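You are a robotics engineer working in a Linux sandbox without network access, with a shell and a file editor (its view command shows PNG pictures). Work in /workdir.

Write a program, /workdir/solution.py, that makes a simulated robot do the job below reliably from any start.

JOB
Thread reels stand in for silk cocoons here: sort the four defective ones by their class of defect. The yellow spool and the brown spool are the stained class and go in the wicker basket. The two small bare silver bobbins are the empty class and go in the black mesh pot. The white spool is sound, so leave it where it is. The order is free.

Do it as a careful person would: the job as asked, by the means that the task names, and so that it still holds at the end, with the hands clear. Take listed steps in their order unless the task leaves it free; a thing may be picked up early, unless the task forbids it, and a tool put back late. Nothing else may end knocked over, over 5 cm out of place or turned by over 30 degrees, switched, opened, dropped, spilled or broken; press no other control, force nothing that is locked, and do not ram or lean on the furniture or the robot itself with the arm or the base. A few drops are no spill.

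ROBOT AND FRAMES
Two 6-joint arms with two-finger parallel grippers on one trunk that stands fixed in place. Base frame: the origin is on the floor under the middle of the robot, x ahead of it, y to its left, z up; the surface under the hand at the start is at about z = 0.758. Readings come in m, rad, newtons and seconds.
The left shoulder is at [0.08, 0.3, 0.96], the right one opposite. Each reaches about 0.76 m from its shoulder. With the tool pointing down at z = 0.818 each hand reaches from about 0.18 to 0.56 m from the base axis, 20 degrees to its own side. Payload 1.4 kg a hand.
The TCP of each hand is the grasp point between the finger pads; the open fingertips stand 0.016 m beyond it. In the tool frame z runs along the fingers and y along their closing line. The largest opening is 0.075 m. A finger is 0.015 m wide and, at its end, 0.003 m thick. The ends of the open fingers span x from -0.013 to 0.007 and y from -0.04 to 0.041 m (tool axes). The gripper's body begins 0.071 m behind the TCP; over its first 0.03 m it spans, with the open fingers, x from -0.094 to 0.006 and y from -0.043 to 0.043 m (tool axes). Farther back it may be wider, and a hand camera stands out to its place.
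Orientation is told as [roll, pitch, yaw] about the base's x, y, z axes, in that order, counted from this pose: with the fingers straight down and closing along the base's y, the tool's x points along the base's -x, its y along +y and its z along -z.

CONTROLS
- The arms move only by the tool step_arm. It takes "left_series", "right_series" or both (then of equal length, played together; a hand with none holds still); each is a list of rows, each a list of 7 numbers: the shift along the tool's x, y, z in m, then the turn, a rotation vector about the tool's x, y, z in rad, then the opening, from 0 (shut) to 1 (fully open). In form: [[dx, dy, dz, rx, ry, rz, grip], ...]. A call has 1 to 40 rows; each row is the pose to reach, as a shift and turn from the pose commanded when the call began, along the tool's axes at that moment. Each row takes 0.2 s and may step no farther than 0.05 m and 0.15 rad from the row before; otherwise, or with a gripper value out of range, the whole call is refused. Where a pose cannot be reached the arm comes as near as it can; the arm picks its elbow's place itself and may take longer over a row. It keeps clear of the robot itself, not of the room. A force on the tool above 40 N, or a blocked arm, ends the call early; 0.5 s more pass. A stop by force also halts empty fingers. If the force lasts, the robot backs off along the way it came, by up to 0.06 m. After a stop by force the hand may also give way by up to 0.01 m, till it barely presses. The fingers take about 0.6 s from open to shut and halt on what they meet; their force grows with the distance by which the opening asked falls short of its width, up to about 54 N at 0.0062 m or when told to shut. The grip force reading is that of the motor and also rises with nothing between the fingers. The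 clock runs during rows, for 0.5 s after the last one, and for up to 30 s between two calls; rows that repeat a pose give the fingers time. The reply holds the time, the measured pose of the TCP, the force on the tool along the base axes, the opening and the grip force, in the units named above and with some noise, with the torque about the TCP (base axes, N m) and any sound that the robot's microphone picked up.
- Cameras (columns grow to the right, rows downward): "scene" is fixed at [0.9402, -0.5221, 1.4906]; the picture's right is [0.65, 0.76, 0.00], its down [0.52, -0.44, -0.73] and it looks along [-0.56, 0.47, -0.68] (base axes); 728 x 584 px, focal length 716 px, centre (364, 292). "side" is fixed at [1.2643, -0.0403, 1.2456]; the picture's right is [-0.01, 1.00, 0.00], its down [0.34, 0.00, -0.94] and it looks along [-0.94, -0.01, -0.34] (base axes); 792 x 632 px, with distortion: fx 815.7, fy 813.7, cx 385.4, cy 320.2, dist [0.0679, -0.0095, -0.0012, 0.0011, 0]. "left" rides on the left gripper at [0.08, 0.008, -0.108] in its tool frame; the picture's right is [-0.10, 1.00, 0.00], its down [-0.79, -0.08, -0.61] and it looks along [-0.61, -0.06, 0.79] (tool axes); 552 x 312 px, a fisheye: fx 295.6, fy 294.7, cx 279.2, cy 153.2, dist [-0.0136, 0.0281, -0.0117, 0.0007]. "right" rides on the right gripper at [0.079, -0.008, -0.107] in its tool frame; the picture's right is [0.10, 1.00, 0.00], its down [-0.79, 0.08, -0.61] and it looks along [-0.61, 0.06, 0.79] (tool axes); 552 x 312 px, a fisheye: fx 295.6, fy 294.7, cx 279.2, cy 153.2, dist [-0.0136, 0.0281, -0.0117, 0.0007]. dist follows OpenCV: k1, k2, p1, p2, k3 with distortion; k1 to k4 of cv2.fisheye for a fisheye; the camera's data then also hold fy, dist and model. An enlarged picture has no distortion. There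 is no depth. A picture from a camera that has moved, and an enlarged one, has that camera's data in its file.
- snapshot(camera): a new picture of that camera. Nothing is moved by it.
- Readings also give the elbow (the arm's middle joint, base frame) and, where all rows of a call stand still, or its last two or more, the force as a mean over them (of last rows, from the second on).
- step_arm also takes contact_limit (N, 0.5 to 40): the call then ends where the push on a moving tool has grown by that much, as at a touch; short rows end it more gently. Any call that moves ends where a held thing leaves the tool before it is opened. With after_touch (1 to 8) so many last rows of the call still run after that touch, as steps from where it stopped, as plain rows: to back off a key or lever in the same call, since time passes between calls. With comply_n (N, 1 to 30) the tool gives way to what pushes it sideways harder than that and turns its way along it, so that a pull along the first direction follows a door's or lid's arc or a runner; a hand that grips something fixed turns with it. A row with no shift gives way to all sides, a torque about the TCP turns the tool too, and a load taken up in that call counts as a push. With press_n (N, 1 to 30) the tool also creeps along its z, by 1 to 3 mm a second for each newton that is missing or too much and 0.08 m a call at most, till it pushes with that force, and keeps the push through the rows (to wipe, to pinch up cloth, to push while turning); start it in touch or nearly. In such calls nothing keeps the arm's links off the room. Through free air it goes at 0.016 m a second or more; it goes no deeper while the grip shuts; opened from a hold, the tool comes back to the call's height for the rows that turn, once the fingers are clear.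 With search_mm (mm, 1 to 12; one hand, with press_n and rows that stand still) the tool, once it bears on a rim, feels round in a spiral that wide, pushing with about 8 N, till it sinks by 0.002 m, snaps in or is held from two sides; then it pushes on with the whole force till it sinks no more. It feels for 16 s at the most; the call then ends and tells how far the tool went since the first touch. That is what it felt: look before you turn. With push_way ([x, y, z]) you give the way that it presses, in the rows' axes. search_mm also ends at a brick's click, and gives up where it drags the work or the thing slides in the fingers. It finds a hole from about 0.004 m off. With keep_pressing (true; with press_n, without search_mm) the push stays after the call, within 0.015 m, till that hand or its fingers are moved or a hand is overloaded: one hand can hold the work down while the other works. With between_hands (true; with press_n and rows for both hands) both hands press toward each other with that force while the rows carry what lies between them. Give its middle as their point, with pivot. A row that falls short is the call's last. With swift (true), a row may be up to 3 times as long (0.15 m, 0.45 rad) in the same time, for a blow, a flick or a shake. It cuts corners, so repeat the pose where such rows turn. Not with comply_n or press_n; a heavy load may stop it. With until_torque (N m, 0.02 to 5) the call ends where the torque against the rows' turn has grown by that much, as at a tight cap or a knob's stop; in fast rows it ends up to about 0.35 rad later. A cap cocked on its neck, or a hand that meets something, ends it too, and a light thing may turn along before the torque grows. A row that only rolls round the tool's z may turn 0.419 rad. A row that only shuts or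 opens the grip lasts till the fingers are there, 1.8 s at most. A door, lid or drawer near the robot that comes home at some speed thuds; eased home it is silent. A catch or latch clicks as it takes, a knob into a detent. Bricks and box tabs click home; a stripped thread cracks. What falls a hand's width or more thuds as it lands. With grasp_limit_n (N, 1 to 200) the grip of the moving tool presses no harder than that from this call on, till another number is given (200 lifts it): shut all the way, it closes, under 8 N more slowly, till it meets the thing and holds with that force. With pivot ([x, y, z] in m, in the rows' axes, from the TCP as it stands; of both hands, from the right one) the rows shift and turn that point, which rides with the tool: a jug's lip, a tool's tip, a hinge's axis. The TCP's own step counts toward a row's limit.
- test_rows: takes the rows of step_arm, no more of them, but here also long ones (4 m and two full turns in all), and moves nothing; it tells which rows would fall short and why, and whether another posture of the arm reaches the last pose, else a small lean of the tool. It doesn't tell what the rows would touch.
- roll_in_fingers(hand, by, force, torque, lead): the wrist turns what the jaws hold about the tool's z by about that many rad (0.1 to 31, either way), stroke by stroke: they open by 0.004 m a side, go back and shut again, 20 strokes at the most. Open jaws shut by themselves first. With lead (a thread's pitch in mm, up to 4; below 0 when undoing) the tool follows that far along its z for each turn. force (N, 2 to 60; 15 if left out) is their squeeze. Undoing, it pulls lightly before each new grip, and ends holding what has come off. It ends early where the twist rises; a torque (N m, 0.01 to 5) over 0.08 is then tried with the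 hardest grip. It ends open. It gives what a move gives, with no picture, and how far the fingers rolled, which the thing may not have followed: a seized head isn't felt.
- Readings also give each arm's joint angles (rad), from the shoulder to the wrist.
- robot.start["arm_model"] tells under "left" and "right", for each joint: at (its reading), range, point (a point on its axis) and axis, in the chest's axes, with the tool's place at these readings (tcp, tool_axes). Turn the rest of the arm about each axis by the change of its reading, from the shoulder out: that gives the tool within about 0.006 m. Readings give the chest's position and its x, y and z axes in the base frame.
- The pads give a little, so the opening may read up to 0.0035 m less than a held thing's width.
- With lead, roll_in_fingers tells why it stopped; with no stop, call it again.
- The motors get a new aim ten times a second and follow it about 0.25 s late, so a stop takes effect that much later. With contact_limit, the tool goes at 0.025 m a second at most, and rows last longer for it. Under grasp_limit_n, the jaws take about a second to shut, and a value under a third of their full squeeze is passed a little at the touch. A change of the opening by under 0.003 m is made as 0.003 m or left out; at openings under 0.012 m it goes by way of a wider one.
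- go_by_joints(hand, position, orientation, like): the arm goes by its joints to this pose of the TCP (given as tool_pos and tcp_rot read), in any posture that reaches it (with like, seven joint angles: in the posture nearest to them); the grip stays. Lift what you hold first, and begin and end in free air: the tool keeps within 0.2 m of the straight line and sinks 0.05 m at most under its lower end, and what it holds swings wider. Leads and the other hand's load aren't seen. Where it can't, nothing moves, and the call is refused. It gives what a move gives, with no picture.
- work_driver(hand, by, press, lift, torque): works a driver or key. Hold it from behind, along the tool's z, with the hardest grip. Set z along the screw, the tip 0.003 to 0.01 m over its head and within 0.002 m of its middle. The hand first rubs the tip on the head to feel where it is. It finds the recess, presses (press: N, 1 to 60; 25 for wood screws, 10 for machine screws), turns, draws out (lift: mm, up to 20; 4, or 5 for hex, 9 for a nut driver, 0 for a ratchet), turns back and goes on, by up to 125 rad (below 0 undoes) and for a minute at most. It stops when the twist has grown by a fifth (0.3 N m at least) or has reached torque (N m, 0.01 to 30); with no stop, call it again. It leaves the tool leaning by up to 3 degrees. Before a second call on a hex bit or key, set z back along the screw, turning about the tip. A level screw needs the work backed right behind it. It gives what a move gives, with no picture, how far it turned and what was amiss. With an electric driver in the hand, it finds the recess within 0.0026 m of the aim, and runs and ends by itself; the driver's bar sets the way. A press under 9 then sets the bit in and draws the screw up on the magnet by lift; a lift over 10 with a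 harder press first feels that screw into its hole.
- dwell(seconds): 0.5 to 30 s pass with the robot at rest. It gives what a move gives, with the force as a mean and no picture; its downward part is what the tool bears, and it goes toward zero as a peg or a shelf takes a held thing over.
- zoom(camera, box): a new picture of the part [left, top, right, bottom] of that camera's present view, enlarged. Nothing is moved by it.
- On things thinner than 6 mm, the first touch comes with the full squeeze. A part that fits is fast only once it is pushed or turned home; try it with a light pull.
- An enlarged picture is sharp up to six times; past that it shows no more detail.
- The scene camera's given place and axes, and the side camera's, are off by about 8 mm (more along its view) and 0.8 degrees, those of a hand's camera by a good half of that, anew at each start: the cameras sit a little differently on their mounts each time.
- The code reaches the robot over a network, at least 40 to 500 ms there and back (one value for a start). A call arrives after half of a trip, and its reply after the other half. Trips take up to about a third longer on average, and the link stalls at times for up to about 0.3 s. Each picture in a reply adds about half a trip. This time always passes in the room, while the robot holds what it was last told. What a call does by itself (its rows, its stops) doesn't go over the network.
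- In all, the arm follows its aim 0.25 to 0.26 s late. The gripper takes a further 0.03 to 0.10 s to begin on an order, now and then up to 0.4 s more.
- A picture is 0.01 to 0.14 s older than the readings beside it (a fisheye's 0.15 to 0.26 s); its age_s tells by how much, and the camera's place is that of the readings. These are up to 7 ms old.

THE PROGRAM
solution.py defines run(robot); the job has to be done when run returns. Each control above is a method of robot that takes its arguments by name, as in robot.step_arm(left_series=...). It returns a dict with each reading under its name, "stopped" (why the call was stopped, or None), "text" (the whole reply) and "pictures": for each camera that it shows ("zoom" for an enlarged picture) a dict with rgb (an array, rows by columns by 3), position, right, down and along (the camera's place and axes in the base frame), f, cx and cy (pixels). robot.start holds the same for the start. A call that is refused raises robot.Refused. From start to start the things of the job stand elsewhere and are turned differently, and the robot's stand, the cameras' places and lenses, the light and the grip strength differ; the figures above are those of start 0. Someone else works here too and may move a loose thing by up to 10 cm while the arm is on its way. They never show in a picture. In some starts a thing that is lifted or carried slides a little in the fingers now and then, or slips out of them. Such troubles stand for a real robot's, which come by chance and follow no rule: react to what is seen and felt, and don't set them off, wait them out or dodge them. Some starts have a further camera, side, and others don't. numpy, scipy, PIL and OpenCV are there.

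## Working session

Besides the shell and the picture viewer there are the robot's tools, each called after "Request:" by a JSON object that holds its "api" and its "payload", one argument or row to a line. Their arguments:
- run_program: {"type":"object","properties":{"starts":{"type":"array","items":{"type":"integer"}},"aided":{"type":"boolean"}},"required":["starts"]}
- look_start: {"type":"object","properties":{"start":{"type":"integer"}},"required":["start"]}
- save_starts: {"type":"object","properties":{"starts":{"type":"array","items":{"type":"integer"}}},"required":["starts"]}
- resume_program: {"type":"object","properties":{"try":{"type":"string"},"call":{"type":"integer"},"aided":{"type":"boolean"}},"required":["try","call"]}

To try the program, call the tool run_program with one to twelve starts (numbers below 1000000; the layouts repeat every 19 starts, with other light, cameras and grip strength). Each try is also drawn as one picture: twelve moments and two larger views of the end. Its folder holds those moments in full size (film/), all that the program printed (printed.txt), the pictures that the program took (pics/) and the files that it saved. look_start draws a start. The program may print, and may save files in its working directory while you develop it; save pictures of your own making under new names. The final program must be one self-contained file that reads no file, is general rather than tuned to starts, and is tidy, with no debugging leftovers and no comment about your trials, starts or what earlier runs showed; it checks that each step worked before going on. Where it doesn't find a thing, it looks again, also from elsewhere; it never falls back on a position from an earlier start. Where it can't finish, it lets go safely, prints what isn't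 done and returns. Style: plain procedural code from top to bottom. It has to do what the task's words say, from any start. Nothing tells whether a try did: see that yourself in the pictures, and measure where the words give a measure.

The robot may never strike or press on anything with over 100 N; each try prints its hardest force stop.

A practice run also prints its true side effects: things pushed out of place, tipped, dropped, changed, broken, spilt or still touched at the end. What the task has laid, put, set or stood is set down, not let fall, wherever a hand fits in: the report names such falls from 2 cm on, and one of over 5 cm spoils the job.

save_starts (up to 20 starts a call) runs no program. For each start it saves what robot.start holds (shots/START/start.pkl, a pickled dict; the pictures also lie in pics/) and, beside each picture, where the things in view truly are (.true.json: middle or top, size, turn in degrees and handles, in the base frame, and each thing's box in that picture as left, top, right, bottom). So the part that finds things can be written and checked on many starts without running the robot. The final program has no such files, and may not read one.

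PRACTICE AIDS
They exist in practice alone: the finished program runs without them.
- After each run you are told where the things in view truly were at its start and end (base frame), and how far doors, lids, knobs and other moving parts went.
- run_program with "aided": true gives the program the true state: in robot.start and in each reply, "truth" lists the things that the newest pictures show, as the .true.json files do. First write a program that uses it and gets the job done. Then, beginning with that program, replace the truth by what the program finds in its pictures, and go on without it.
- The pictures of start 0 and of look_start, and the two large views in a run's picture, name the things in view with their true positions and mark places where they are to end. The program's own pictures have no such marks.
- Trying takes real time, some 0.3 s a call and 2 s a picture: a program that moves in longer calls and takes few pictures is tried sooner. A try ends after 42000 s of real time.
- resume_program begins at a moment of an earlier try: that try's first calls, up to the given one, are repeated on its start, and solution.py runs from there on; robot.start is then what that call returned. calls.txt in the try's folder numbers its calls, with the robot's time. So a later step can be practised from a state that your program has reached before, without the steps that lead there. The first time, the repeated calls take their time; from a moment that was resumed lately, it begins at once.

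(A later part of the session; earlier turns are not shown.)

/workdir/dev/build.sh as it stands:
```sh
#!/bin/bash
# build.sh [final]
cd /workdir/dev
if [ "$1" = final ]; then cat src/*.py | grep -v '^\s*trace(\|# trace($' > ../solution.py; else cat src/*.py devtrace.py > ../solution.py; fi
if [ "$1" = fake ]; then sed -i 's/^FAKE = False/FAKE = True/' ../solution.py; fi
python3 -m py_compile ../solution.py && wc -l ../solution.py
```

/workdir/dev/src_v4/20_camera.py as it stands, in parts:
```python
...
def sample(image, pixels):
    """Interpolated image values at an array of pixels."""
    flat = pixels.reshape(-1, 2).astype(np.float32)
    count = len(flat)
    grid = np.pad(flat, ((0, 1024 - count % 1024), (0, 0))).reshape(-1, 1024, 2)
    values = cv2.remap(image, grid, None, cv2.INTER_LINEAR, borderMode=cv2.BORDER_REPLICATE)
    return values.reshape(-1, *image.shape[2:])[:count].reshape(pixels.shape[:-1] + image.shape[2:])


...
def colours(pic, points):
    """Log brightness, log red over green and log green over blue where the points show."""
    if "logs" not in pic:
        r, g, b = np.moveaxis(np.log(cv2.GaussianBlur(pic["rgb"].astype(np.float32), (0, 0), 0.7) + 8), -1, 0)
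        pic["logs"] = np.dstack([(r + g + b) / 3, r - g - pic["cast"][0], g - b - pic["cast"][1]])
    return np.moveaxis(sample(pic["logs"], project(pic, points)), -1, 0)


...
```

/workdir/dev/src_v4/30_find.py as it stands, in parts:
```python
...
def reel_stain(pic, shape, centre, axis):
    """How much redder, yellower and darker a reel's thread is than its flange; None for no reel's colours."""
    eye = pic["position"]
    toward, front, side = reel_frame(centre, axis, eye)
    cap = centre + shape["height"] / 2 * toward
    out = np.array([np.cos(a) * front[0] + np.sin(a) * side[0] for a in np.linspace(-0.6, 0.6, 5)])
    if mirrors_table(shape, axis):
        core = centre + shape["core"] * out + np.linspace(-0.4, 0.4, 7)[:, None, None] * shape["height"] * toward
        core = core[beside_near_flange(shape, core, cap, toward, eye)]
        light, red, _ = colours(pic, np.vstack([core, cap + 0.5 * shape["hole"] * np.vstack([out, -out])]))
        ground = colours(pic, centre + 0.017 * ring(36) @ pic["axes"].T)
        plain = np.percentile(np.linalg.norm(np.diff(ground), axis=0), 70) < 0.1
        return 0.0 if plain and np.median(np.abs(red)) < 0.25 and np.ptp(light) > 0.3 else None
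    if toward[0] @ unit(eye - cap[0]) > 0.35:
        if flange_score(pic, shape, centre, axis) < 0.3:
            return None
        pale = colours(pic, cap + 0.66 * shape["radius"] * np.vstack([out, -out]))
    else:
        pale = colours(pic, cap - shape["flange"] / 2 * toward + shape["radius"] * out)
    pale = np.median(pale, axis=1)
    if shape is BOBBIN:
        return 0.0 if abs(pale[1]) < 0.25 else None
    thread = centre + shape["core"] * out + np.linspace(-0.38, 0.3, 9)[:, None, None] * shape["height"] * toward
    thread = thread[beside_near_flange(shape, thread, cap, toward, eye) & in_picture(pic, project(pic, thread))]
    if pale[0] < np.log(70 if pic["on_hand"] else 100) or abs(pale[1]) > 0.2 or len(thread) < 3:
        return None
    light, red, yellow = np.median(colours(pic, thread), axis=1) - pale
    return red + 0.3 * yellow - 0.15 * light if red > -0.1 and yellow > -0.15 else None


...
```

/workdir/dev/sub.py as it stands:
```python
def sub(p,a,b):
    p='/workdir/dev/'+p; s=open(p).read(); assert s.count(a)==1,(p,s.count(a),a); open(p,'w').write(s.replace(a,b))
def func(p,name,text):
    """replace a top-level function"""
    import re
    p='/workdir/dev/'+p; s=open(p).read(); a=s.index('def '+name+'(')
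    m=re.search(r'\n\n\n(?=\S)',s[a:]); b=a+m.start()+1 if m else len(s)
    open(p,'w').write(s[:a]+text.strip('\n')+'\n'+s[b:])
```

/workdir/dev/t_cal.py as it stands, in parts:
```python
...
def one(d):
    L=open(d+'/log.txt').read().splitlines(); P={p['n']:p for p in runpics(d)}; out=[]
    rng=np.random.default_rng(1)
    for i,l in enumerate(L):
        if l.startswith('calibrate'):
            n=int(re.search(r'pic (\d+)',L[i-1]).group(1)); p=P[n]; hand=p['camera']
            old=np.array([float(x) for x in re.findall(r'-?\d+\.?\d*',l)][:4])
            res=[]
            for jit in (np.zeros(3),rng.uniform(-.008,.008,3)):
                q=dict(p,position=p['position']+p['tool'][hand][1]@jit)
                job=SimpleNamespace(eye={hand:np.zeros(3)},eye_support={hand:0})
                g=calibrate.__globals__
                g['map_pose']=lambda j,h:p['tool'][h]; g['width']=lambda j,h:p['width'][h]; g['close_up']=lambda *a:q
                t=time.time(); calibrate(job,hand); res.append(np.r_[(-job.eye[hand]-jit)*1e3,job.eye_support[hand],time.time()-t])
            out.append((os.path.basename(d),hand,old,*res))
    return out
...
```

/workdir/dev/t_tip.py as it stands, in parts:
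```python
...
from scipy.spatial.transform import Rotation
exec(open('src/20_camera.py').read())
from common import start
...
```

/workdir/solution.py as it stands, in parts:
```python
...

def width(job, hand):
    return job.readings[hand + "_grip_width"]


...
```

```bash
cd /workdir/dev; sed -i -E 's/\bwidth\(job, /jaw_width(job, /g; s/def width\(/def jaw_width(/; s/\bstep\(job, /step_arm(job, /g' src/*.py devtrace.py; sed -i "s/g\['width'\]/g['jaw_width']/" t_cal.py; python3 - <<'E'
from sub import sub
sub('src/20_camera.py','''    grid = np.pad(flat, ((0, 1024 - count % 1024), (0, 0))).reshape(-1, 1024, 2)
    values = cv2.remap(image, grid, None,''','''    sheet = np.pad(flat, ((0, 1024 - count % 1024), (0, 0))).reshape(-1, 1024, 2)
    values = cv2.remap(image, sheet, None,''')
sub('src/30_find.py','''    """How much redder, yellower and darker a reel's thread is than its flange; None for no reel's colours."""
''','''    """How much redder, yellower and darker a reel's thread is than its flange.

    A bobbin has no thread and gives 0. Colours that are no reel's give None.
    """
''')
E
./build.sh final; cd ..; awk 'length>120{print FILENAME": "NR": "length}' solution.py; grep -n 'jaw_width\|step_arm(' solution.py | cut -c1-140; sed -n 1,58p solution.py; tail -22 solution.py
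```

```text
1355 ../solution.py
776:def jaw_width(job, hand):
780:def step_arm(job, hand, moves, **options):
783:    job.readings = job.robot.step_arm(**{hand + "_series": rows}, **options)
797:        step_arm(job, hand, moves + moves[-1:])
820:    step_arm(job, hand, np.zeros((2, 6)), **options)
827:    points = hand_points(max(jaw_width(job, hand), job.opening[hand]), held)
888:    pic = close_up(job, hand, position, 0.03 + jaw_width(job, hand) / 2)
891:        corners = (FINGER_OUTLINE + [0, jaw_width(job, hand) / 2, 0]) * [1, side, 1]
1172:        if abs(jaw_width(job, hand) - grasp["width"]) > 0.005:
1186:    if jaw_width(job, hand) < 0.006:
1212:    set_grip(job, hand, jaw_width(job, hand) + 0.016)
1240:        step_arm(job, hand, np.zeros((6, 6)), press_n=2, push_way=(-UP @ map_pose(job, hand)[1]).tolist())
"""Sorts thread reels: the stained spools into the wicker basket, the empty bobbins into the mesh pot.

The fixed cameras give a rough map of the table. The camera on the hand then measures each reel and
the pot against the fingertips, so the arm's own errors drop out. A reel whose container is out of
the reach of the hand that can take it is stood on a free spot of the table for the other hand.
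Lengths are in metres and angles in radians.
"""
import itertools
from types import SimpleNamespace

import cv2
import numpy as np
from scipy.optimize import minimize
from scipy.spatial.transform import Rotation

UP = np.array([0.0, 0.0, 1.0])

# The table: its height, the tint of its wood, and the middle and half size of the area that is searched.
TABLE = 0.758
WOOD_TINT = (0.45, 0.39)
WORK_AREA = ([0.56, -0.05], [0.28, 0.55])

# The things. The yellow and the brown spool are one class: their thread is tinted by LEAST_STAIN or more.
SPOOL = {"radius": 0.014, "height": 0.043, "flange": 0.0027, "core": 0.0127, "hole": 0.0034}
BOBBIN = {"radius": 0.010, "height": 0.012, "flange": 0.0008, "core": 0.0034, "hole": 0.003}
SHAPES = {"stained spool": SPOOL, "white spool": SPOOL, "bobbin": BOBBIN}
STOCK = {"stained spool": 2, "white spool": 1, "bobbin": 2}
CONTAINER = {"stained spool": "basket", "bobbin": "pot"}
LEAST_STAIN = 0.21
POT_RADIUS, POT_HEIGHT = 0.040, 0.098
BASKET_RIM, BASKET_FOOT = np.array([0.160, 0.110]), np.array([0.138, 0.088])
BASKET_HEIGHT, BASKET_FLOOR, BASKET_CORNER, BASKET_WALL = 0.100, 0.008, 0.035, 0.014

# The robot.
FINGERS_DOWN = np.diag([-1.0, 1.0, -1.0])
SIDE = {"left": 1, "right": -1}
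FULL_OPENING = 0.075
GRIP_FORCE = 20
UPPER_ARM, FOREARM, WRIST_LINK = 0.264, 0.252, 0.074

# The hand in its tool frame: the camera's place, the outline of a finger as the camera sees it, the
# finger's sections (z, farthest x, thickness) and the point where the wrist's last two axes cross.
HAND_CAMERA = np.array([0.080, 0.008, -0.108])
FINGER_OUTLINE = np.array([[-0.025, 0.0001, -0.005], [-0.0055, 0, 0.016], [0.0065, 0, 0.016],
                           [0.0065, 0.0026, 0.016], [0.007, 0.0078, -0.0122], [0.007, 0.0141, -0.028]])
FINGER_SECTIONS = [(0.016, -0.006, 0.003), (0.007, -0.014, 0.005), (-0.002, -0.022, 0.006),
                   (-0.012, -0.031, 0.008), (-0.021, -0.039, 0.012), (-0.030, -0.046, 0.015),
                   (-0.040, -0.061, 0.018), (-0.051, -0.094, 0.022), (-0.068, -0.094, 0.022)]
WRIST = np.array([-0.044, 0.0, -0.167])

ROUNDS = 30


class Setback(Exception):
    """A step did not work out; the robot has to look again before it goes on."""


# ---------------------------------------------------------------- cameras
            print(f"Held up while moving clear: {trouble}")
    for kind, container in CONTAINER.items():
        missing = STOCK[kind] - sum(reel["kind"] == kind and reel["sorted"] for reel in job.reels)
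        if missing:
            print(f"Not done: {missing} {kind} not known to be in the {container}.")


def run(robot):
    job = new_job(robot)
    for _ in range(ROUNDS):
        try:
            if job.wood is None:
                gauge_scene(job)
            if job.grasp:
                set_grip(job, job.grasp["hand"], 0.0)
                check_hold(job)
            survey(job)
            if not sort_next(job):
                break
        except (Setback, robot.Refused) as trouble:
            print(f"Looking again: {trouble}")
    wind_up(job)
```

```bash
cd /workdir/dev; python3 - <<'E'
from sub import sub
sub('src/10_head.py','The fixed cameras give a rough map','The scene camera gives a rough map')
E
./build.sh final; md5sum ../solution.py; cp -r src src_v5
cat > judge.py <<'E'
"""judge.py: paste 'start N' blocks on stdin or read report from run dir"""
E
ls ../runs/020_start39 | head -20
```

```text
1355 ../solution.py
b5587eec043557fc5bd18e4306cbbdc7  ../solution.py
calls.txt
film
film.png
log.txt
pics
pics.pkl
printed.txt
sights.pkl
solution.py
```

Request:
{"api": "run_program", "payload": {
  "starts": [100,101,102,103,104,105,106,107,108,109]
}}

```text
start 100: the program ran to its end; ended at 297 s after 175 calls; force stops 0; side effects: none; picture: runs/021_start100/film.png
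truly, at the start (base frame, m): empty bobbin middle [0.481, -0.13, 0.764], turned -129.0 degrees; pen pot middle [0.6, 0.027, 0.807], turned -174.0 degrees; empty bobbin middle [0.513, -0.031, 0.764], turned 103.0 degrees; brown thread spool middle [0.5, 0.093, 0.779], turned -92.0 degrees; finished-work basket middle [0.571, 0.331, 0.808], turned -15.0 degrees; yellow thread spool middle [0.483, -0.222, 0.779], turned -11.0 degrees; white thread spool middle [0.566, -0.157, 0.779], turned -105.0 degrees; middle table drawer middle [0.561, -0.2, 0.666], slid to 0.0 (shut 0.0, open 0.24); right table drawer middle [0.561, -0.48, 0.666], slid to 0.0 (shut 0.0, open 0.24); yellow marking chalk middle [0.617, -0.578, 0.761], turned -140.0 degrees; cut ankara piece middle [0.813, -0.257, 0.758], its own corners [[0.713, -0.182, 0.758], [0.714, -0.329, 0.758], [0.91, -0.329, 0.758], [0.909, -0.181, 0.759]], 100% lying open; mobile phone middle [0.785, -0.115, 0.762], turned -86.0 degrees; quilted lining piece middle [0.812, -0.426, 0.759], its own corners [[0.716, -0.346, 0.758], [0.708, -0.494, 0.758], [0.906, -0.505, 0.759], [0.913, -0.356, 0.759]], 100% lying open
truly, at the end (base frame, m): empty bobbin middle [0.594, 0.003, 0.768], turned 110.0 degrees; pen pot middle [0.6, 0.027, 0.807], turned -174.0 degrees; empty bobbin middle [0.619, 0.027, 0.771], turned -16.0 degrees; brown thread spool middle [0.629, 0.316, 0.787], turned -79.0 degrees; finished-work basket middle [0.571, 0.331, 0.808], turned -15.0 degrees; yellow thread spool middle [0.501, 0.36, 0.787], turned 124.0 degrees; white thread spool middle [0.566, -0.157, 0.779], turned -105.0 degrees; yellow marking chalk middle [0.617, -0.578, 0.761], turned -140.0 degrees; right table drawer middle [0.561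, -0.48, 0.666], slid to 0.0 (shut 0.0, open 0.24)
truly, parts that move: middle table drawer slides from 0 (shut) to 240 (open) mm: 0 at the start, 0 to 0 on the way, 0 at the end; right table drawer slides from 0 (shut) to 240 (open) mm: 0 at the start, 0 to 0 on the way, 0 at the end; hand crank turns from 0 (shut) to 360 (open) degrees: -0 at the start, -0 to -0 on the way, -0 at the end; hand wheel turns from 0 (shut) to 360 (open) degrees: -0 at the start, -0 to -0 on the way, -0 at the end; winder spindle turns from 0 (shut) to 360 (open) degrees: 0 at the start, 0 to 0 on the way, 0 at the end; bobbin winder lever turns from 0 (shut) to 50 (open) degrees: 0 at the start, 0 to 0 on the way, 0 at the end; stitch length lever turns from 30 (shut) to -28 (open) degrees: 22 at the start, 22 to 22 on the way, 22 at the end; thread take-up lever slides from -35 (shut) to 12 (open) mm: -0 at the start, -0 to -0 on the way, -0 at the end

start 101: the program ran to its end; ended at 331 s after 187 calls; force stops 0; side effects: none; picture: runs/021_start101/film.png
truly, at the start (base frame, m): empty bobbin middle [0.483, -0.413, 0.764], turned 21.0 degrees; pen pot middle [0.574, -0.137, 0.807], turned -167.0 degrees; empty bobbin middle [0.392, -0.266, 0.764], turned -75.0 degrees; brown thread spool middle [0.496, -0.182, 0.779], turned 12.0 degrees; finished-work basket middle [0.623, 0.122, 0.808], turned -106.0 degrees; yellow thread spool middle [0.466, -0.264, 0.779], turned -72.0 degrees; white thread spool middle [0.593, -0.256, 0.779], turned -29.0 degrees; right table drawer middle [0.511, -0.58, 0.666], slid to 0.0 (shut 0.0, open 0.24); yellow marking chalk middle [0.567, -0.678, 0.761], turned -140.0 degrees
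truly, at the end (base frame, m): empty bobbin middle [0.578, -0.162, 0.771], turned -84.0 degrees; pen pot middle [0.574, -0.137, 0.807], turned -167.0 degrees; empty bobbin middle [0.595, -0.144, 0.768], turned -151.0 degrees; brown thread spool middle [0.601, 0.12, 0.787], turned 15.0 degrees; finished-work basket middle [0.623, 0.122, 0.808], turned -106.0 degrees; yellow thread spool middle [0.615, 0.174, 0.787], turned -20.0 degrees; white thread spool middle [0.593, -0.256, 0.779], turned -29.0 degrees; right table drawer middle [0.511, -0.58, 0.666], slid to 0.0 (shut 0.0, open 0.24); yellow marking chalk middle [0.567, -0.678, 0.761], turned -140.0 degrees
truly, parts that move: right table drawer slides from 0 (shut) to 240 (open) mm: 0 at the start, 0 to 0 on the way, 0 at the end; left table drawer slides from 0 (shut) to 240 (open) mm: 0 at the start, 0 to 0 on the way, 0 at the end; middle table drawer slides from 0 (shut) to 240 (open) mm: 0 at the start, 0 to 0 on the way, 0 at the end; stitch length lever turns from 30 (shut) to -28 (open) degrees: 22 at the start, 22 to 22 on the way, 22 at the end; hand crank turns from 0 (shut) to 360 (open) degrees: -0 at the start, -0 to -0 on the way, -0 at the end; hand wheel turns from 0 (shut) to 360 (open) degrees: -0 at the start, -0 to -0 on the way, -0 at the end; winder spindle turns from 0 (shut) to 360 (open) degrees: 0 at the start, 0 to 0 on the way, 0 at the end; thread take-up lever slides from -35 (shut) to 12 (open) mm: -0 at the start, -0 to -0 on the way, -0 at the end

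start 102: the program ran to its end; ended at 276 s after 176 calls; force stops 0; side effects: none; picture: runs/021_start102/film.png
truly, at the start (base frame, m): empty bobbin middle [0.42, -0.133, 0.764], turned 68.0 degrees; pen pot middle [0.58, -0.129, 0.807], turned -81.0 degrees; empty bobbin middle [0.443, -0.218, 0.764], turned 152.0 degrees; brown thread spool middle [0.499, -0.058, 0.779], turned 157.0 degrees; finished-work basket middle [0.52, 0.287, 0.808], turned 26.0 degrees; yellow thread spool middle [0.523, -0.463, 0.779], turned -105.0 degrees; white thread spool middle [0.598, -0.388, 0.779], turned 84.0 degrees; middle table drawer middle [0.511, -0.3, 0.666], slid to 0.0 (shut 0.0, open 0.24); mobile phone middle [0.735, -0.215, 0.762], turned -86.0 degrees; right table drawer middle [0.511, -0.58, 0.666], slid to 0.0 (shut 0.0, open 0.24); cut ankara piece middle [0.763, -0.357, 0.758], its own corners [[0.663, -0.282, 0.758], [0.664, -0.429, 0.758], [0.86, -0.429, 0.758], [0.859, -0.281, 0.759]], 100% lying open; yellow marking chalk middle [0.567, -0.678, 0.761], turned -140.0 degrees; quilted lining piece middle [0.762, -0.526, 0.759], its own corners [[0.666, -0.446, 0.758], [0.658, -0.594, 0.758], [0.856, -0.605, 0.759], [0.863, -0.456, 0.759]], 100% lying open
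truly, at the end (base frame, m): empty bobbin middle [0.571, -0.132, 0.768], turned 63.0 degrees; pen pot middle [0.58, -0.129, 0.807], turned -81.0 degrees; empty bobbin middle [0.595, -0.116, 0.768], turned 66.0 degrees; brown thread spool middle [0.593, 0.311, 0.787], turned -149.0 degrees; finished-work basket middle [0.52, 0.287, 0.808], turned 26.0 degrees; yellow thread spool middle [0.541, 0.294, 0.787], turned 11.0 degrees; white thread spool middle [0.598, -0.388, 0.779], turned 84.0 degrees; right table drawer middle [0.511, -0.58, 0.666], slid to 0.0 (shut 0.0, open 0.24); yellow marking chalk middle [0.567, -0.678, 0.761], turned -140.0 degrees; middle table drawer middle [0.511, -0.3, 0.666], slid to 0.0 (shut 0.0, open 0.24)
truly, parts that move: middle table drawer slides from 0 (shut) to 240 (open) mm: 0 at the start, 0 to 0 on the way, 0 at the end; right table drawer slides from 0 (shut) to 240 (open) mm: 0 at the start, 0 to 0 on the way, 0 at the end; left table drawer slides from 0 (shut) to 240 (open) mm: 0 at the start, 0 to 0 on the way, 0 at the end; stitch length lever turns from 30 (shut) to -28 (open) degrees: 22 at the start, 22 to 22 on the way, 22 at the end; thread take-up lever slides from -35 (shut) to 12 (open) mm: -0 at the start, -0 to -0 on the way, -0 at the end; needle bar slides from -3 (shut) to 29 (open) mm: 7.7 at the start, 7.7 to 7.7 on the way, 7.7 at the end; foot pressure screw turns from -180 (shut) to 180 (open) degrees: 0 at the start, 0 to 0 on the way, 0 at the end; thread tension dial turns from -120 (shut) to 120 (open) degrees: 0 at the start, 0 to 0 on the way, 0 at the end

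start 103: the program ran to its end; ended at 223 s after 139 calls; force stops 0; side effects: none; picture: runs/021_start103/film.png
truly, at the start (base frame, m): empty bobbin middle [0.407, -0.402, 0.764], turned 71.0 degrees; pen pot middle [0.715, -0.101, 0.807], turned -86.0 degrees; empty bobbin middle [0.6, -0.301, 0.764], turned -60.0 degrees; brown thread spool middle [0.521, -0.073, 0.779], turned -40.0 degrees; finished-work basket middle [0.478, 0.129, 0.808], turned -94.0 degrees; yellow thread spool middle [0.534, -0.454, 0.779], turned 136.0 degrees; white thread spool middle [0.549, -0.237, 0.779], turned 116.0 degrees; middle table drawer middle [0.511, -0.3, 0.666], slid to 0.0 (shut 0.0, open 0.24); mobile phone middle [0.735, -0.215, 0.762], turned -86.0 degrees; right table drawer middle [0.511, -0.58, 0.666], slid to 0.0 (shut 0.0, open 0.24); cut ankara piece middle [0.763, -0.357, 0.758], its own corners [[0.663, -0.282, 0.758], [0.664, -0.429, 0.758], [0.86, -0.429, 0.758], [0.859, -0.281, 0.759]], 100% lying open; yellow marking chalk middle [0.567, -0.678, 0.761], turned -140.0 degrees; quilted lining piece middle [0.762, -0.526, 0.759], its own corners [[0.666, -0.446, 0.758], [0.658, -0.594, 0.758], [0.856, -0.605, 0.759], [0.863, -0.456, 0.759]], 100% lying open
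truly, at the end (base frame, m): empty bobbin middle [0.72, -0.125, 0.768], turned -79.0 degrees; pen pot middle [0.714, -0.1, 0.807], turned -87.0 degrees; empty bobbin middle [0.734, -0.087, 0.768], turned 30.0 degrees; brown thread spool middle [0.482, 0.183, 0.787], turned -36.0 degrees; finished-work basket middle [0.478, 0.129, 0.808], turned -94.0 degrees; yellow thread spool middle [0.462, 0.06, 0.787], turned 155.0 degrees; white thread spool middle [0.549, -0.237, 0.779], turned 116.0 degrees; right table drawer middle [0.511, -0.58, 0.666], slid to 0.0 (shut 0.0, open 0.24); left table drawer middle [0.511, 0.7, 0.666], slid to 0.0 (shut 0.0, open 0.24); middle table drawer middle [0.511, -0.3, 0.666], slid to 0.0 (shut 0.0, open 0.24)
truly, parts that move: middle table drawer slides from 0 (shut) to 240 (open) mm: 0 at the start, 0 to 0 on the way, 0 at the end; right table drawer slides from 0 (shut) to 240 (open) mm: 0 at the start, 0 to 0 on the way, 0 at the end; left table drawer slides from 0 (shut) to 240 (open) mm: 0 at the start, 0 to 0 on the way, 0 at the end; stitch length lever turns from 30 (shut) to -28 (open) degrees: 22 at the start, 22 to 22 on the way, 22 at the end; hand crank turns from 0 (shut) to 360 (open) degrees: -0 at the start, -0 to -0 on the way, -0 at the end; hand wheel turns from 0 (shut) to 360 (open) degrees: -0 at the start, -0 to -0 on the way, -0 at the end; winder spindle turns from 0 (shut) to 360 (open) degrees: 0 at the start, 0 to 0 on the way, 0 at the end; bobbin winder lever turns from 0 (shut) to 50 (open) degrees: 0 at the start, 0 to 0 on the way, 0 at the end
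Looking again: the pot is not where it was

start 104: the program ran to its end; ended at 349 s after 197 calls; force stops 0; side effects: none; picture: runs/021_start104/film.png
truly, at the start (base frame, m): empty bobbin middle [0.548, -0.103, 0.764], turned 3.0 degrees; pen pot middle [0.694, -0.014, 0.807], turned -143.0 degrees; empty bobbin middle [0.467, -0.264, 0.764], turned 99.0 degrees; brown thread spool middle [0.545, -0.165, 0.779], turned 131.0 degrees; finished-work basket middle [0.587, 0.255, 0.808], turned 135.0 degrees; yellow thread spool middle [0.596, -0.323, 0.779], turned 166.0 degrees; white thread spool middle [0.581, -0.274, 0.779], turned 26.0 degrees; middle table drawer middle [0.511, -0.25, 0.666], slid to 0.0 (shut 0.0, open 0.24); right table drawer middle [0.511, -0.53, 0.666], slid to 0.0 (shut 0.0, open 0.24); yellow marking chalk middle [0.567, -0.628, 0.761], turned -140.0 degrees; mobile phone middle [0.735, -0.165, 0.762], turned -86.0 degrees; cut ankara piece middle [0.763, -0.307, 0.758], its own corners [[0.663, -0.232, 0.758], [0.664, -0.379, 0.758], [0.86, -0.379, 0.758], [0.859, -0.231, 0.759]], 100% lying open; quilted lining piece middle [0.762, -0.476, 0.759], its own corners [[0.666, -0.396, 0.758], [0.658, -0.544, 0.758], [0.856, -0.555, 0.759], [0.863, -0.406, 0.759]], 100% lying open
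truly, at the end (base frame, m): empty bobbin middle [0.702, -0.037, 0.768], turned 141.0 degrees; pen pot middle [0.694, -0.014, 0.807], turned -143.0 degrees; empty bobbin middle [0.683, 0.007, 0.768], turned -147.0 degrees; brown thread spool middle [0.532, 0.276, 0.787], turned -127.0 degrees; finished-work basket middle [0.587, 0.255, 0.808], turned 135.0 degrees; yellow thread spool middle [0.628, 0.215, 0.787], turned -112.0 degrees; white thread spool middle [0.581, -0.274, 0.779], turned 26.0 degrees; yellow marking chalk middle [0.567, -0.628, 0.761], turned -140.0 degrees; right table drawer middle [0.511, -0.53, 0.666], slid to 0.0 (shut 0.0, open 0.24)
truly, parts that move: middle table drawer slides from 0 (shut) to 240 (open) mm: 0 at the start, 0 to 0 on the way, 0 at the end; right table drawer slides from 0 (shut) to 240 (open) mm: 0 at the start, 0 to 0 on the way, 0 at the end; left table drawer slides from 0 (shut) to 240 (open) mm: 0 at the start, 0 to 0 on the way, 0 at the end; stitch length lever turns from 30 (shut) to -28 (open) degrees: 22 at the start, 22 to 22 on the way, 22 at the end; hand crank turns from 0 (shut) to 360 (open) degrees: -0 at the start, -0 to -0 on the way, -0 at the end; thread take-up lever slides from -35 (shut) to 12 (open) mm: -0 at the start, -0 to -0 on the way, -0 at the end; needle bar slides from -3 (shut) to 29 (open) mm: 7.7 at the start, 7.7 to 7.7 on the way, 7.7 at the end; foot pressure screw turns from -180 (shut) to 180 (open) degrees: 0 at the start, 0 to 0 on the way, 0 at the end

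start 105: the program ran to its end; ended at 338 s after 201 calls; force stops 0; side effects: none; picture: runs/021_start105/film.png
truly, at the start (base frame, m): empty bobbin middle [0.551, -0.403, 0.764], turned -57.0 degrees; pen pot middle [0.741, -0.093, 0.807], turned -13.0 degrees; empty bobbin middle [0.473, -0.156, 0.764], turned -88.0 degrees; brown thread spool middle [0.53, -0.129, 0.779], turned -61.0 degrees; finished-work basket middle [0.651, 0.2, 0.809], turned 48.0 degrees; yellow thread spool middle [0.592, -0.454, 0.779], turned 15.0 degrees; white thread spool middle [0.648, -0.235, 0.779], turned 85.0 degrees; right table drawer middle [0.561, -0.58, 0.666], slid to 0.0 (shut 0.0, open 0.24); yellow marking chalk middle [0.617, -0.678, 0.761], turned -140.0 degrees
truly, at the end (base frame, m): empty bobbin middle [0.741, -0.073, 0.768], turned 105.0 degrees; pen pot middle [0.741, -0.093, 0.807], turned -13.0 degrees; empty bobbin middle [0.758, -0.093, 0.768], turned -103.0 degrees; brown thread spool middle [0.6, 0.173, 0.788], turned -47.0 degrees; finished-work basket middle [0.651, 0.2, 0.809], turned 48.0 degrees; yellow thread spool middle [0.645, 0.216, 0.788], turned 57.0 degrees; white thread spool middle [0.648, -0.235, 0.779], turned 85.0 degrees; right table drawer middle [0.561, -0.58, 0.666], slid to 0.0 (shut 0.0, open 0.24); yellow marking chalk middle [0.617, -0.678, 0.761], turned -140.0 degrees
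truly, parts that move: right table drawer slides from 0 (shut) to 240 (open) mm: 0 at the start, 0 to 0 on the way, 0 at the end; left table drawer slides from 0 (shut) to 240 (open) mm: 0 at the start, 0 to 0 on the way, 0 at the end; middle table drawer slides from 0 (shut) to 240 (open) mm: 0 at the start, 0 to 0 on the way, 0 at the end; stitch length lever turns from 30 (shut) to -28 (open) degrees: 22 at the start, 22 to 22 on the way, 22 at the end; winder spindle turns from 0 (shut) to 360 (open) degrees: 0 at the start, 0 to 0 on the way, 0 at the end; needle bar slides from -3 (shut) to 29 (open) mm: 7.7 at the start, 7.7 to 7.7 on the way, 7.7 at the end; foot pressure screw turns from -180 (shut) to 180 (open) degrees: 0 at the start, 0 to 0 on the way, 0 at the end; thread tension dial turns from -120 (shut) to 120 (open) degrees: 0 at the start, 0 to 0 on the way, 0 at the end

start 106: the program ran to its end; ended at 330 s after 167 calls; force stops 0; side effects: none; picture: runs/021_start106/film.png
truly, at the start (base frame, m): empty bobbin middle [0.46, -0.185, 0.764], turned -27.0 degrees; pen pot middle [0.735, -0.016, 0.807], turned 13.0 degrees; empty bobbin middle [0.459, -0.136, 0.764], turned 46.0 degrees; brown thread spool middle [0.574, -0.047, 0.779], turned 135.0 degrees; finished-work basket middle [0.588, 0.336, 0.808], turned 109.0 degrees; yellow thread spool middle [0.572, -0.211, 0.779], turned 88.0 degrees; white thread spool middle [0.556, -0.133, 0.779], turned 179.0 degrees; middle table drawer middle [0.561, -0.25, 0.666], slid to 0.0 (shut 0.0, open 0.24); right table drawer middle [0.561, -0.53, 0.666], slid to 0.0 (shut 0.0, open 0.24); yellow marking chalk middle [0.617, -0.628, 0.761], turned -140.0 degrees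; mobile phone middle [0.785, -0.165, 0.762], turned -86.0 degrees; cut ankara piece middle [0.813, -0.307, 0.758], its own corners [[0.713, -0.232, 0.758], [0.714, -0.379, 0.758], [0.91, -0.379, 0.758], [0.909, -0.231, 0.759]], 100% lying open
truly, at the end (base frame, m): empty bobbin middle [0.75, -0.017, 0.771], turned 150.0 degrees; pen pot middle [0.735, -0.016, 0.807], turned 13.0 degrees; empty bobbin middle [0.747, -0.037, 0.768], turned 6.0 degrees; brown thread spool middle [0.611, 0.288, 0.787], turned 100.0 degrees; finished-work basket middle [0.588, 0.336, 0.808], turned 109.0 degrees; yellow thread spool middle [0.547, 0.395, 0.787], turned 175.0 degrees; white thread spool middle [0.556, -0.133, 0.779], turned 179.0 degrees; yellow marking chalk middle [0.617, -0.628, 0.761], turned -140.0 degrees; right table drawer middle [0.561, -0.53, 0.666], slid to 0.0 (shut 0.0, open 0.24)
truly, parts that move: middle table drawer slides from 0 (shut) to 240 (open) mm: 0 at the start, 0 to 0 on the way, 0 at the end; right table drawer slides from 0 (shut) to 240 (open) mm: 0 at the start, 0 to 0 on the way, 0 at the end; left table drawer slides from 0 (shut) to 240 (open) mm: 0 at the start, 0 to 0 on the way, 0 at the end; stitch length lever turns from 30 (shut) to -28 (open) degrees: 22 at the start, 22 to 22 on the way, 22 at the end; hand wheel turns from 0 (shut) to 360 (open) degrees: -0 at the start, -0 to -0 on the way, -0 at the end; hand crank turns from 0 (shut) to 360 (open) degrees: -0 at the start, -0 to -0 on the way, -0 at the end; winder spindle turns from 0 (shut) to 360 (open) degrees: 0 at the start, 0 to 0 on the way, 0 at the end; thread take-up lever slides from -35 (shut) to 12 (open) mm: -0 at the start, -0 to -0 on the way, -0 at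 the end

start 107: the program ran to its end; ended at 305 s after 172 calls; force stops 0; side effects: none; picture: runs/021_start107/film.png
truly, at the start (base frame, m): empty bobbin middle [0.486, -0.246, 0.764], turned 180.0 degrees; pen pot middle [0.65, -0.057, 0.807], turned 20.0 degrees; empty bobbin middle [0.509, -0.177, 0.764], turned 43.0 degrees; brown thread spool middle [0.513, -0.081, 0.779], turned 12.0 degrees; finished-work basket middle [0.6, 0.241, 0.809], turned 77.0 degrees; yellow thread spool middle [0.492, -0.338, 0.779], turned 140.0 degrees; white thread spool middle [0.601, -0.195, 0.779], turned -18.0 degrees; middle table drawer middle [0.511, -0.25, 0.666], slid to 0.0 (shut 0.0, open 0.24); right table drawer middle [0.511, -0.53, 0.666], slid to 0.0 (shut 0.0, open 0.24); yellow marking chalk middle [0.567, -0.628, 0.761], turned -140.0 degrees; mobile phone middle [0.735, -0.165, 0.762], turned -86.0 degrees; cut ankara piece middle [0.763, -0.307, 0.758], its own corners [[0.663, -0.232, 0.758], [0.664, -0.379, 0.758], [0.86, -0.379, 0.758], [0.859, -0.231, 0.759]], 100% lying open; quilted lining piece middle [0.762, -0.476, 0.759], its own corners [[0.666, -0.396, 0.758], [0.658, -0.544, 0.758], [0.856, -0.555, 0.759], [0.863, -0.406, 0.759]], 100% lying open
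truly, at the end (base frame, m): empty bobbin middle [0.637, -0.076, 0.771], turned 85.0 degrees; pen pot middle [0.65, -0.057, 0.807], turned 20.0 degrees; empty bobbin middle [0.659, -0.074, 0.768], turned 16.0 degrees; brown thread spool middle [0.604, 0.294, 0.788], turned 48.0 degrees; finished-work basket middle [0.6, 0.241, 0.809], turned 77.0 degrees; yellow thread spool middle [0.567, 0.187, 0.788], turned -175.0 degrees; white thread spool middle [0.601, -0.195, 0.779], turned -18.0 degrees; yellow marking chalk middle [0.567, -0.628, 0.761], turned -140.0 degrees; right table drawer middle [0.511, -0.53, 0.666], slid to 0.0 (shut 0.0, open 0.24)
truly, parts that move: middle table drawer slides from 0 (shut) to 240 (open) mm: 0 at the start, 0 to 0 on the way, 0 at the end; right table drawer slides from 0 (shut) to 240 (open) mm: 0 at the start, 0 to 0 on the way, 0 at the end; left table drawer slides from 0 (shut) to 240 (open) mm: 0 at the start, 0 to 0 on the way, 0 at the end; stitch length lever turns from 30 (shut) to -28 (open) degrees: 22 at the start, 22 to 22 on the way, 22 at the end; winder spindle turns from 0 (shut) to 360 (open) degrees: 0 at the start, 0 to 0 on the way, 0 at the end; hand wheel turns from 0 (shut) to 360 (open) degrees: -0 at the start, -0 to -0 on the way, -0 at the end; thread take-up lever slides from -35 (shut) to 12 (open) mm: -0 at the start, -0 to -0 on the way, -0 at the end; needle bar slides from -3 (shut) to 29 (open) mm: 7.7 at the start, 7.7 to 7.7 on the way, 7.7 at the end

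start 108: the program ran to its end; ended at 293 s after 170 calls; force stops 0; side effects: none; picture: runs/021_start108/film.png
truly, at the start (base frame, m): empty bobbin middle [0.459, -0.249, 0.764], turned -50.0 degrees; pen pot middle [0.675, -0.032, 0.807], turned -102.0 degrees; empty bobbin middle [0.454, -0.175, 0.764], turned 116.0 degrees; brown thread spool middle [0.533, -0.143, 0.779], turned 55.0 degrees; finished-work basket middle [0.59, 0.248, 0.808], turned -179.0 degrees; yellow thread spool middle [0.649, -0.336, 0.779], turned -32.0 degrees; white thread spool middle [0.562, -0.281, 0.779], turned -9.0 degrees; middle table drawer middle [0.561, -0.3, 0.666], slid to 0.0 (shut 0.0, open 0.24); right table drawer middle [0.561, -0.58, 0.666], slid to 0.0 (shut 0.0, open 0.24); mobile phone middle [0.785, -0.215, 0.762], turned -86.0 degrees; cut ankara piece middle [0.813, -0.357, 0.758], its own corners [[0.713, -0.282, 0.758], [0.714, -0.429, 0.758], [0.91, -0.429, 0.758], [0.909, -0.281, 0.759]], 100% lying open; yellow marking chalk middle [0.617, -0.678, 0.761], turned -140.0 degrees
truly, at the end (base frame, m): empty bobbin middle [0.693, -0.049, 0.771], turned 166.0 degrees; pen pot middle [0.675, -0.032, 0.807], turned -101.0 degrees; empty bobbin middle [0.693, -0.017, 0.768], turned 172.0 degrees; brown thread spool middle [0.667, 0.248, 0.788], turned 103.0 degrees; finished-work basket middle [0.59, 0.248, 0.808], turned -179.0 degrees; yellow thread spool middle [0.627, 0.247, 0.788], turned 30.0 degrees; white thread spool middle [0.562, -0.281, 0.779], turned -9.0 degrees; right table drawer middle [0.561, -0.58, 0.666], slid to 0.0 (shut 0.0, open 0.24); yellow marking chalk middle [0.617, -0.678, 0.761], turned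 -140.0 degrees
truly, parts that move: middle table drawer slides from 0 (shut) to 240 (open) mm: 0 at the start, 0 to 0 on the way, 0 at the end; right table drawer slides from 0 (shut) to 240 (open) mm: 0 at the start, 0 to 0 on the way, 0 at the end; left table drawer slides from 0 (shut) to 240 (open) mm: 0 at the start, 0 to 0 on the way, 0 at the end; needle bar slides from -3 (shut) to 29 (open) mm: 7.7 at the start, 7.7 to 7.7 on the way, 7.7 at the end; foot pressure screw turns from -180 (shut) to 180 (open) degrees: 0 at the start, 0 to 0 on the way, 0 at the end; stitch length lever turns from 30 (shut) to -28 (open) degrees: 22 at the start, 22 to 22 on the way, 22 at the end; presser foot slides from 0 (shut) to 10 (open) mm: 1 at the start, 1 to 1 on the way, 1 at the end; winder spindle turns from 0 (shut) to 360 (open) degrees: 0 at the start, 0 to 0 on the way, 0 at the end

start 109: the program ran to its end; ended at 266 s after 165 calls; force stops 0; side effects: none; picture: runs/021_start109/film.png
truly, at the start (base frame, m): empty bobbin middle [0.597, -0.12, 0.764], turned -168.0 degrees; pen pot middle [0.557, -0.022, 0.807], turned 18.0 degrees; empty bobbin middle [0.572, -0.168, 0.764], turned 23.0 degrees; brown thread spool middle [0.447, -0.106, 0.779], turned 50.0 degrees; finished-work basket middle [0.672, 0.195, 0.808], turned -162.0 degrees; yellow thread spool middle [0.49, -0.22, 0.779], turned 5.0 degrees; white thread spool middle [0.64, -0.238, 0.779], turned 178.0 degrees; middle table drawer middle [0.511, -0.2, 0.666], slid to 0.0 (shut 0.0, open 0.24); right table drawer middle [0.511, -0.48, 0.666], slid to 0.0 (shut 0.0, open 0.24); yellow marking chalk middle [0.567, -0.578, 0.761], turned -140.0 degrees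; cut ankara piece middle [0.763, -0.257, 0.758], its own corners [[0.663, -0.182, 0.758], [0.664, -0.329, 0.758], [0.86, -0.329, 0.758], [0.859, -0.181, 0.759]], 100% lying open; mobile phone middle [0.735, -0.115, 0.762], turned -86.0 degrees; quilted lining piece middle [0.762, -0.426, 0.759], its own corners [[0.666, -0.346, 0.758], [0.658, -0.494, 0.758], [0.856, -0.505, 0.759], [0.863, -0.356, 0.759]], 100% lying open
truly, at the end (base frame, m): empty bobbin middle [0.565, -0.014, 0.768], turned -172.0 degrees; pen pot middle [0.557, -0.022, 0.807], turned 18.0 degrees; empty bobbin middle [0.547, 0.001, 0.771], turned -60.0 degrees; brown thread spool middle [0.598, 0.175, 0.787], turned 119.0 degrees; finished-work basket middle [0.672, 0.195, 0.808], turned -162.0 degrees; yellow thread spool middle [0.717, 0.238, 0.787], turned 50.0 degrees; white thread spool middle [0.64, -0.238, 0.779], turned 178.0 degrees; yellow marking chalk middle [0.567, -0.578, 0.761], turned -140.0 degrees; right table drawer middle [0.511, -0.48, 0.666], slid to 0.0 (shut 0.0, open 0.24)
truly, parts that move: middle table drawer slides from 0 (shut) to 240 (open) mm: 0 at the start, 0 to 0 on the way, 0 at the end; right table drawer slides from 0 (shut) to 240 (open) mm: 0 at the start, 0 to 0 on the way, 0 at the end; stitch length lever turns from 30 (shut) to -28 (open) degrees: 22 at the start, 22 to 22 on the way, 22 at the end; winder spindle turns from 0 (shut) to 360 (open) degrees: 0 at the start, 0 to 0 on the way, 0 at the end; hand wheel turns from 0 (shut) to 360 (open) degrees: -0 at the start, -0 to -0 on the way, -0 at the end; bobbin winder lever turns from 0 (shut) to 50 (open) degrees: 0 at the start, 0 to 0 on the way, 0 at the end; hand crank turns from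 0 (shut) to 360 (open) degrees: -0 at the start, -0 to -0 on the way, -0 at the end; foot pressure screw turns from -180 (shut) to 180 (open) degrees: 0 at the start, 0 to 0 on the way, 0 at the end
```

```bash
cd /workdir/dev; ls ../runs/021_start103/film | tr '\n' ' '; python3 - <<'E'
import cv2,glob,numpy as np,os
ims=[]
for s in range(100,110):
    fs=sorted(glob.glob(f'/workdir/runs/021_start{s}/pics/*_scene.png'),key=lambda f:int(os.path.basename(f).split('_')[0]))
    im=cv2.resize(cv2.imread(fs[-1]),(390,313),interpolation=cv2.INTER_AREA); cv2.putText(im,str(s),(5,22),0,0.7,(0,255,255),2); ims.append(im)
fs=sorted(glob.glob('/workdir/runs/021_start103/pics/*_right.png'),key=lambda f:int(os.path.basename(f).split('_')[0])); print([os.path.basename(f) for f in fs])
cv2.imwrite('a.png',np.vstack([np.hstack(ims[:5]),np.hstack(ims[5:])]))
cv2.imwrite('b.png',np.hstack([cv2.imread(f) for f in fs[-3:]]))
E
```

```text
00_0s.png 01_12s.png 02_40s.png 03_51s.png 04_65s.png 05_82s.png 06_110s.png 07_130s.png 08_146s.png 09_168s.png 10_199s.png 11_223s.png ['000_right.png', '019_right.png', '075_right.png', '086_right.png', '121_right.png']
```

View /workdir/dev/a.png

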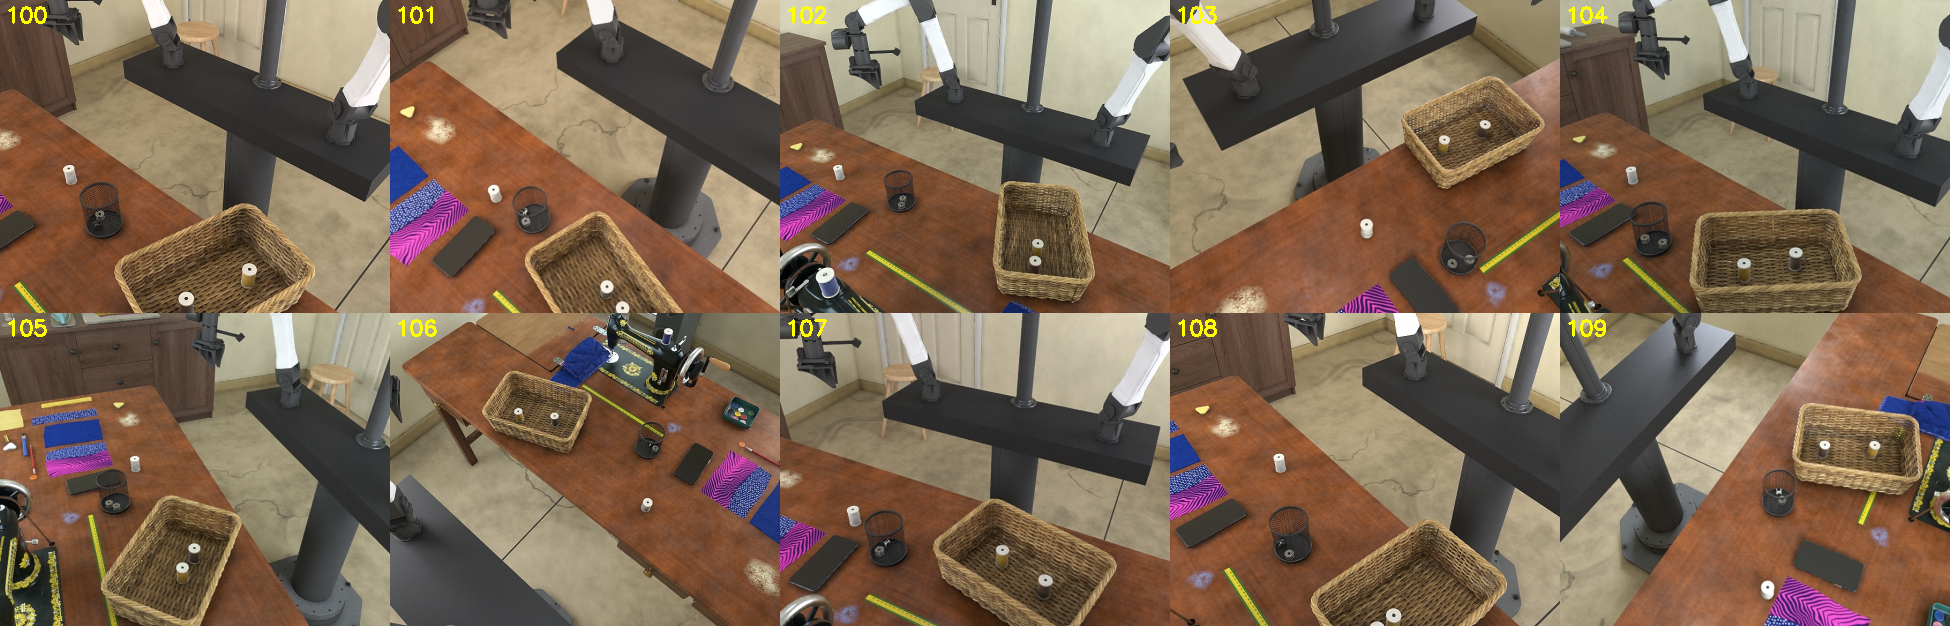

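View /workdir/dev/b.png

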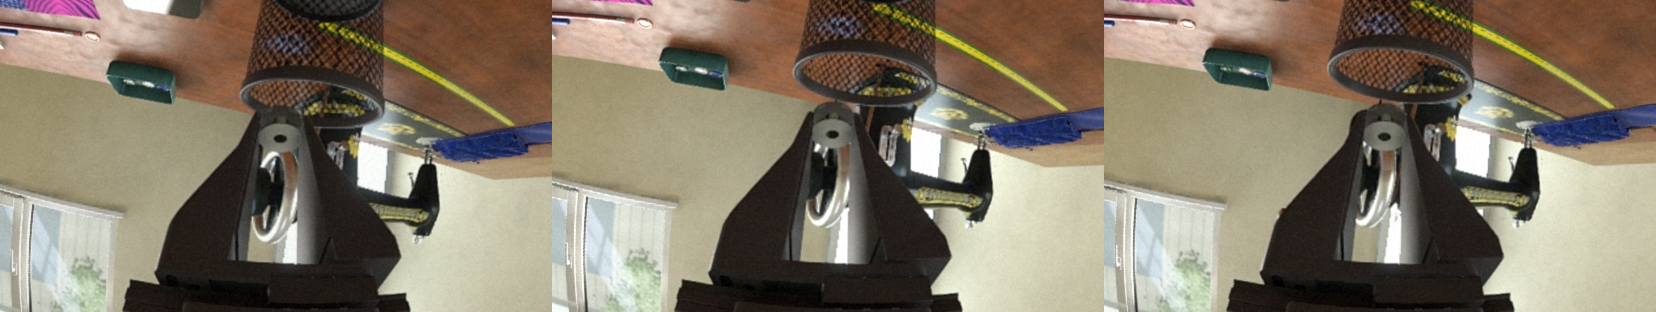

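```bash
cd /workdir && md5sum solution.py && wc -l solution.py && python3 -m py_compile solution.py && echo compiled && grep -nE "open\(|pickle|truth|imwrite|np\.save|np\.load|\.true" solution.py; ls
```

```text
b5587eec043557fc5bd18e4306cbbdc7  solution.py
1355 solution.py
compiled
__pycache__
dev
pics
runs
shots
solution.py
start0
```

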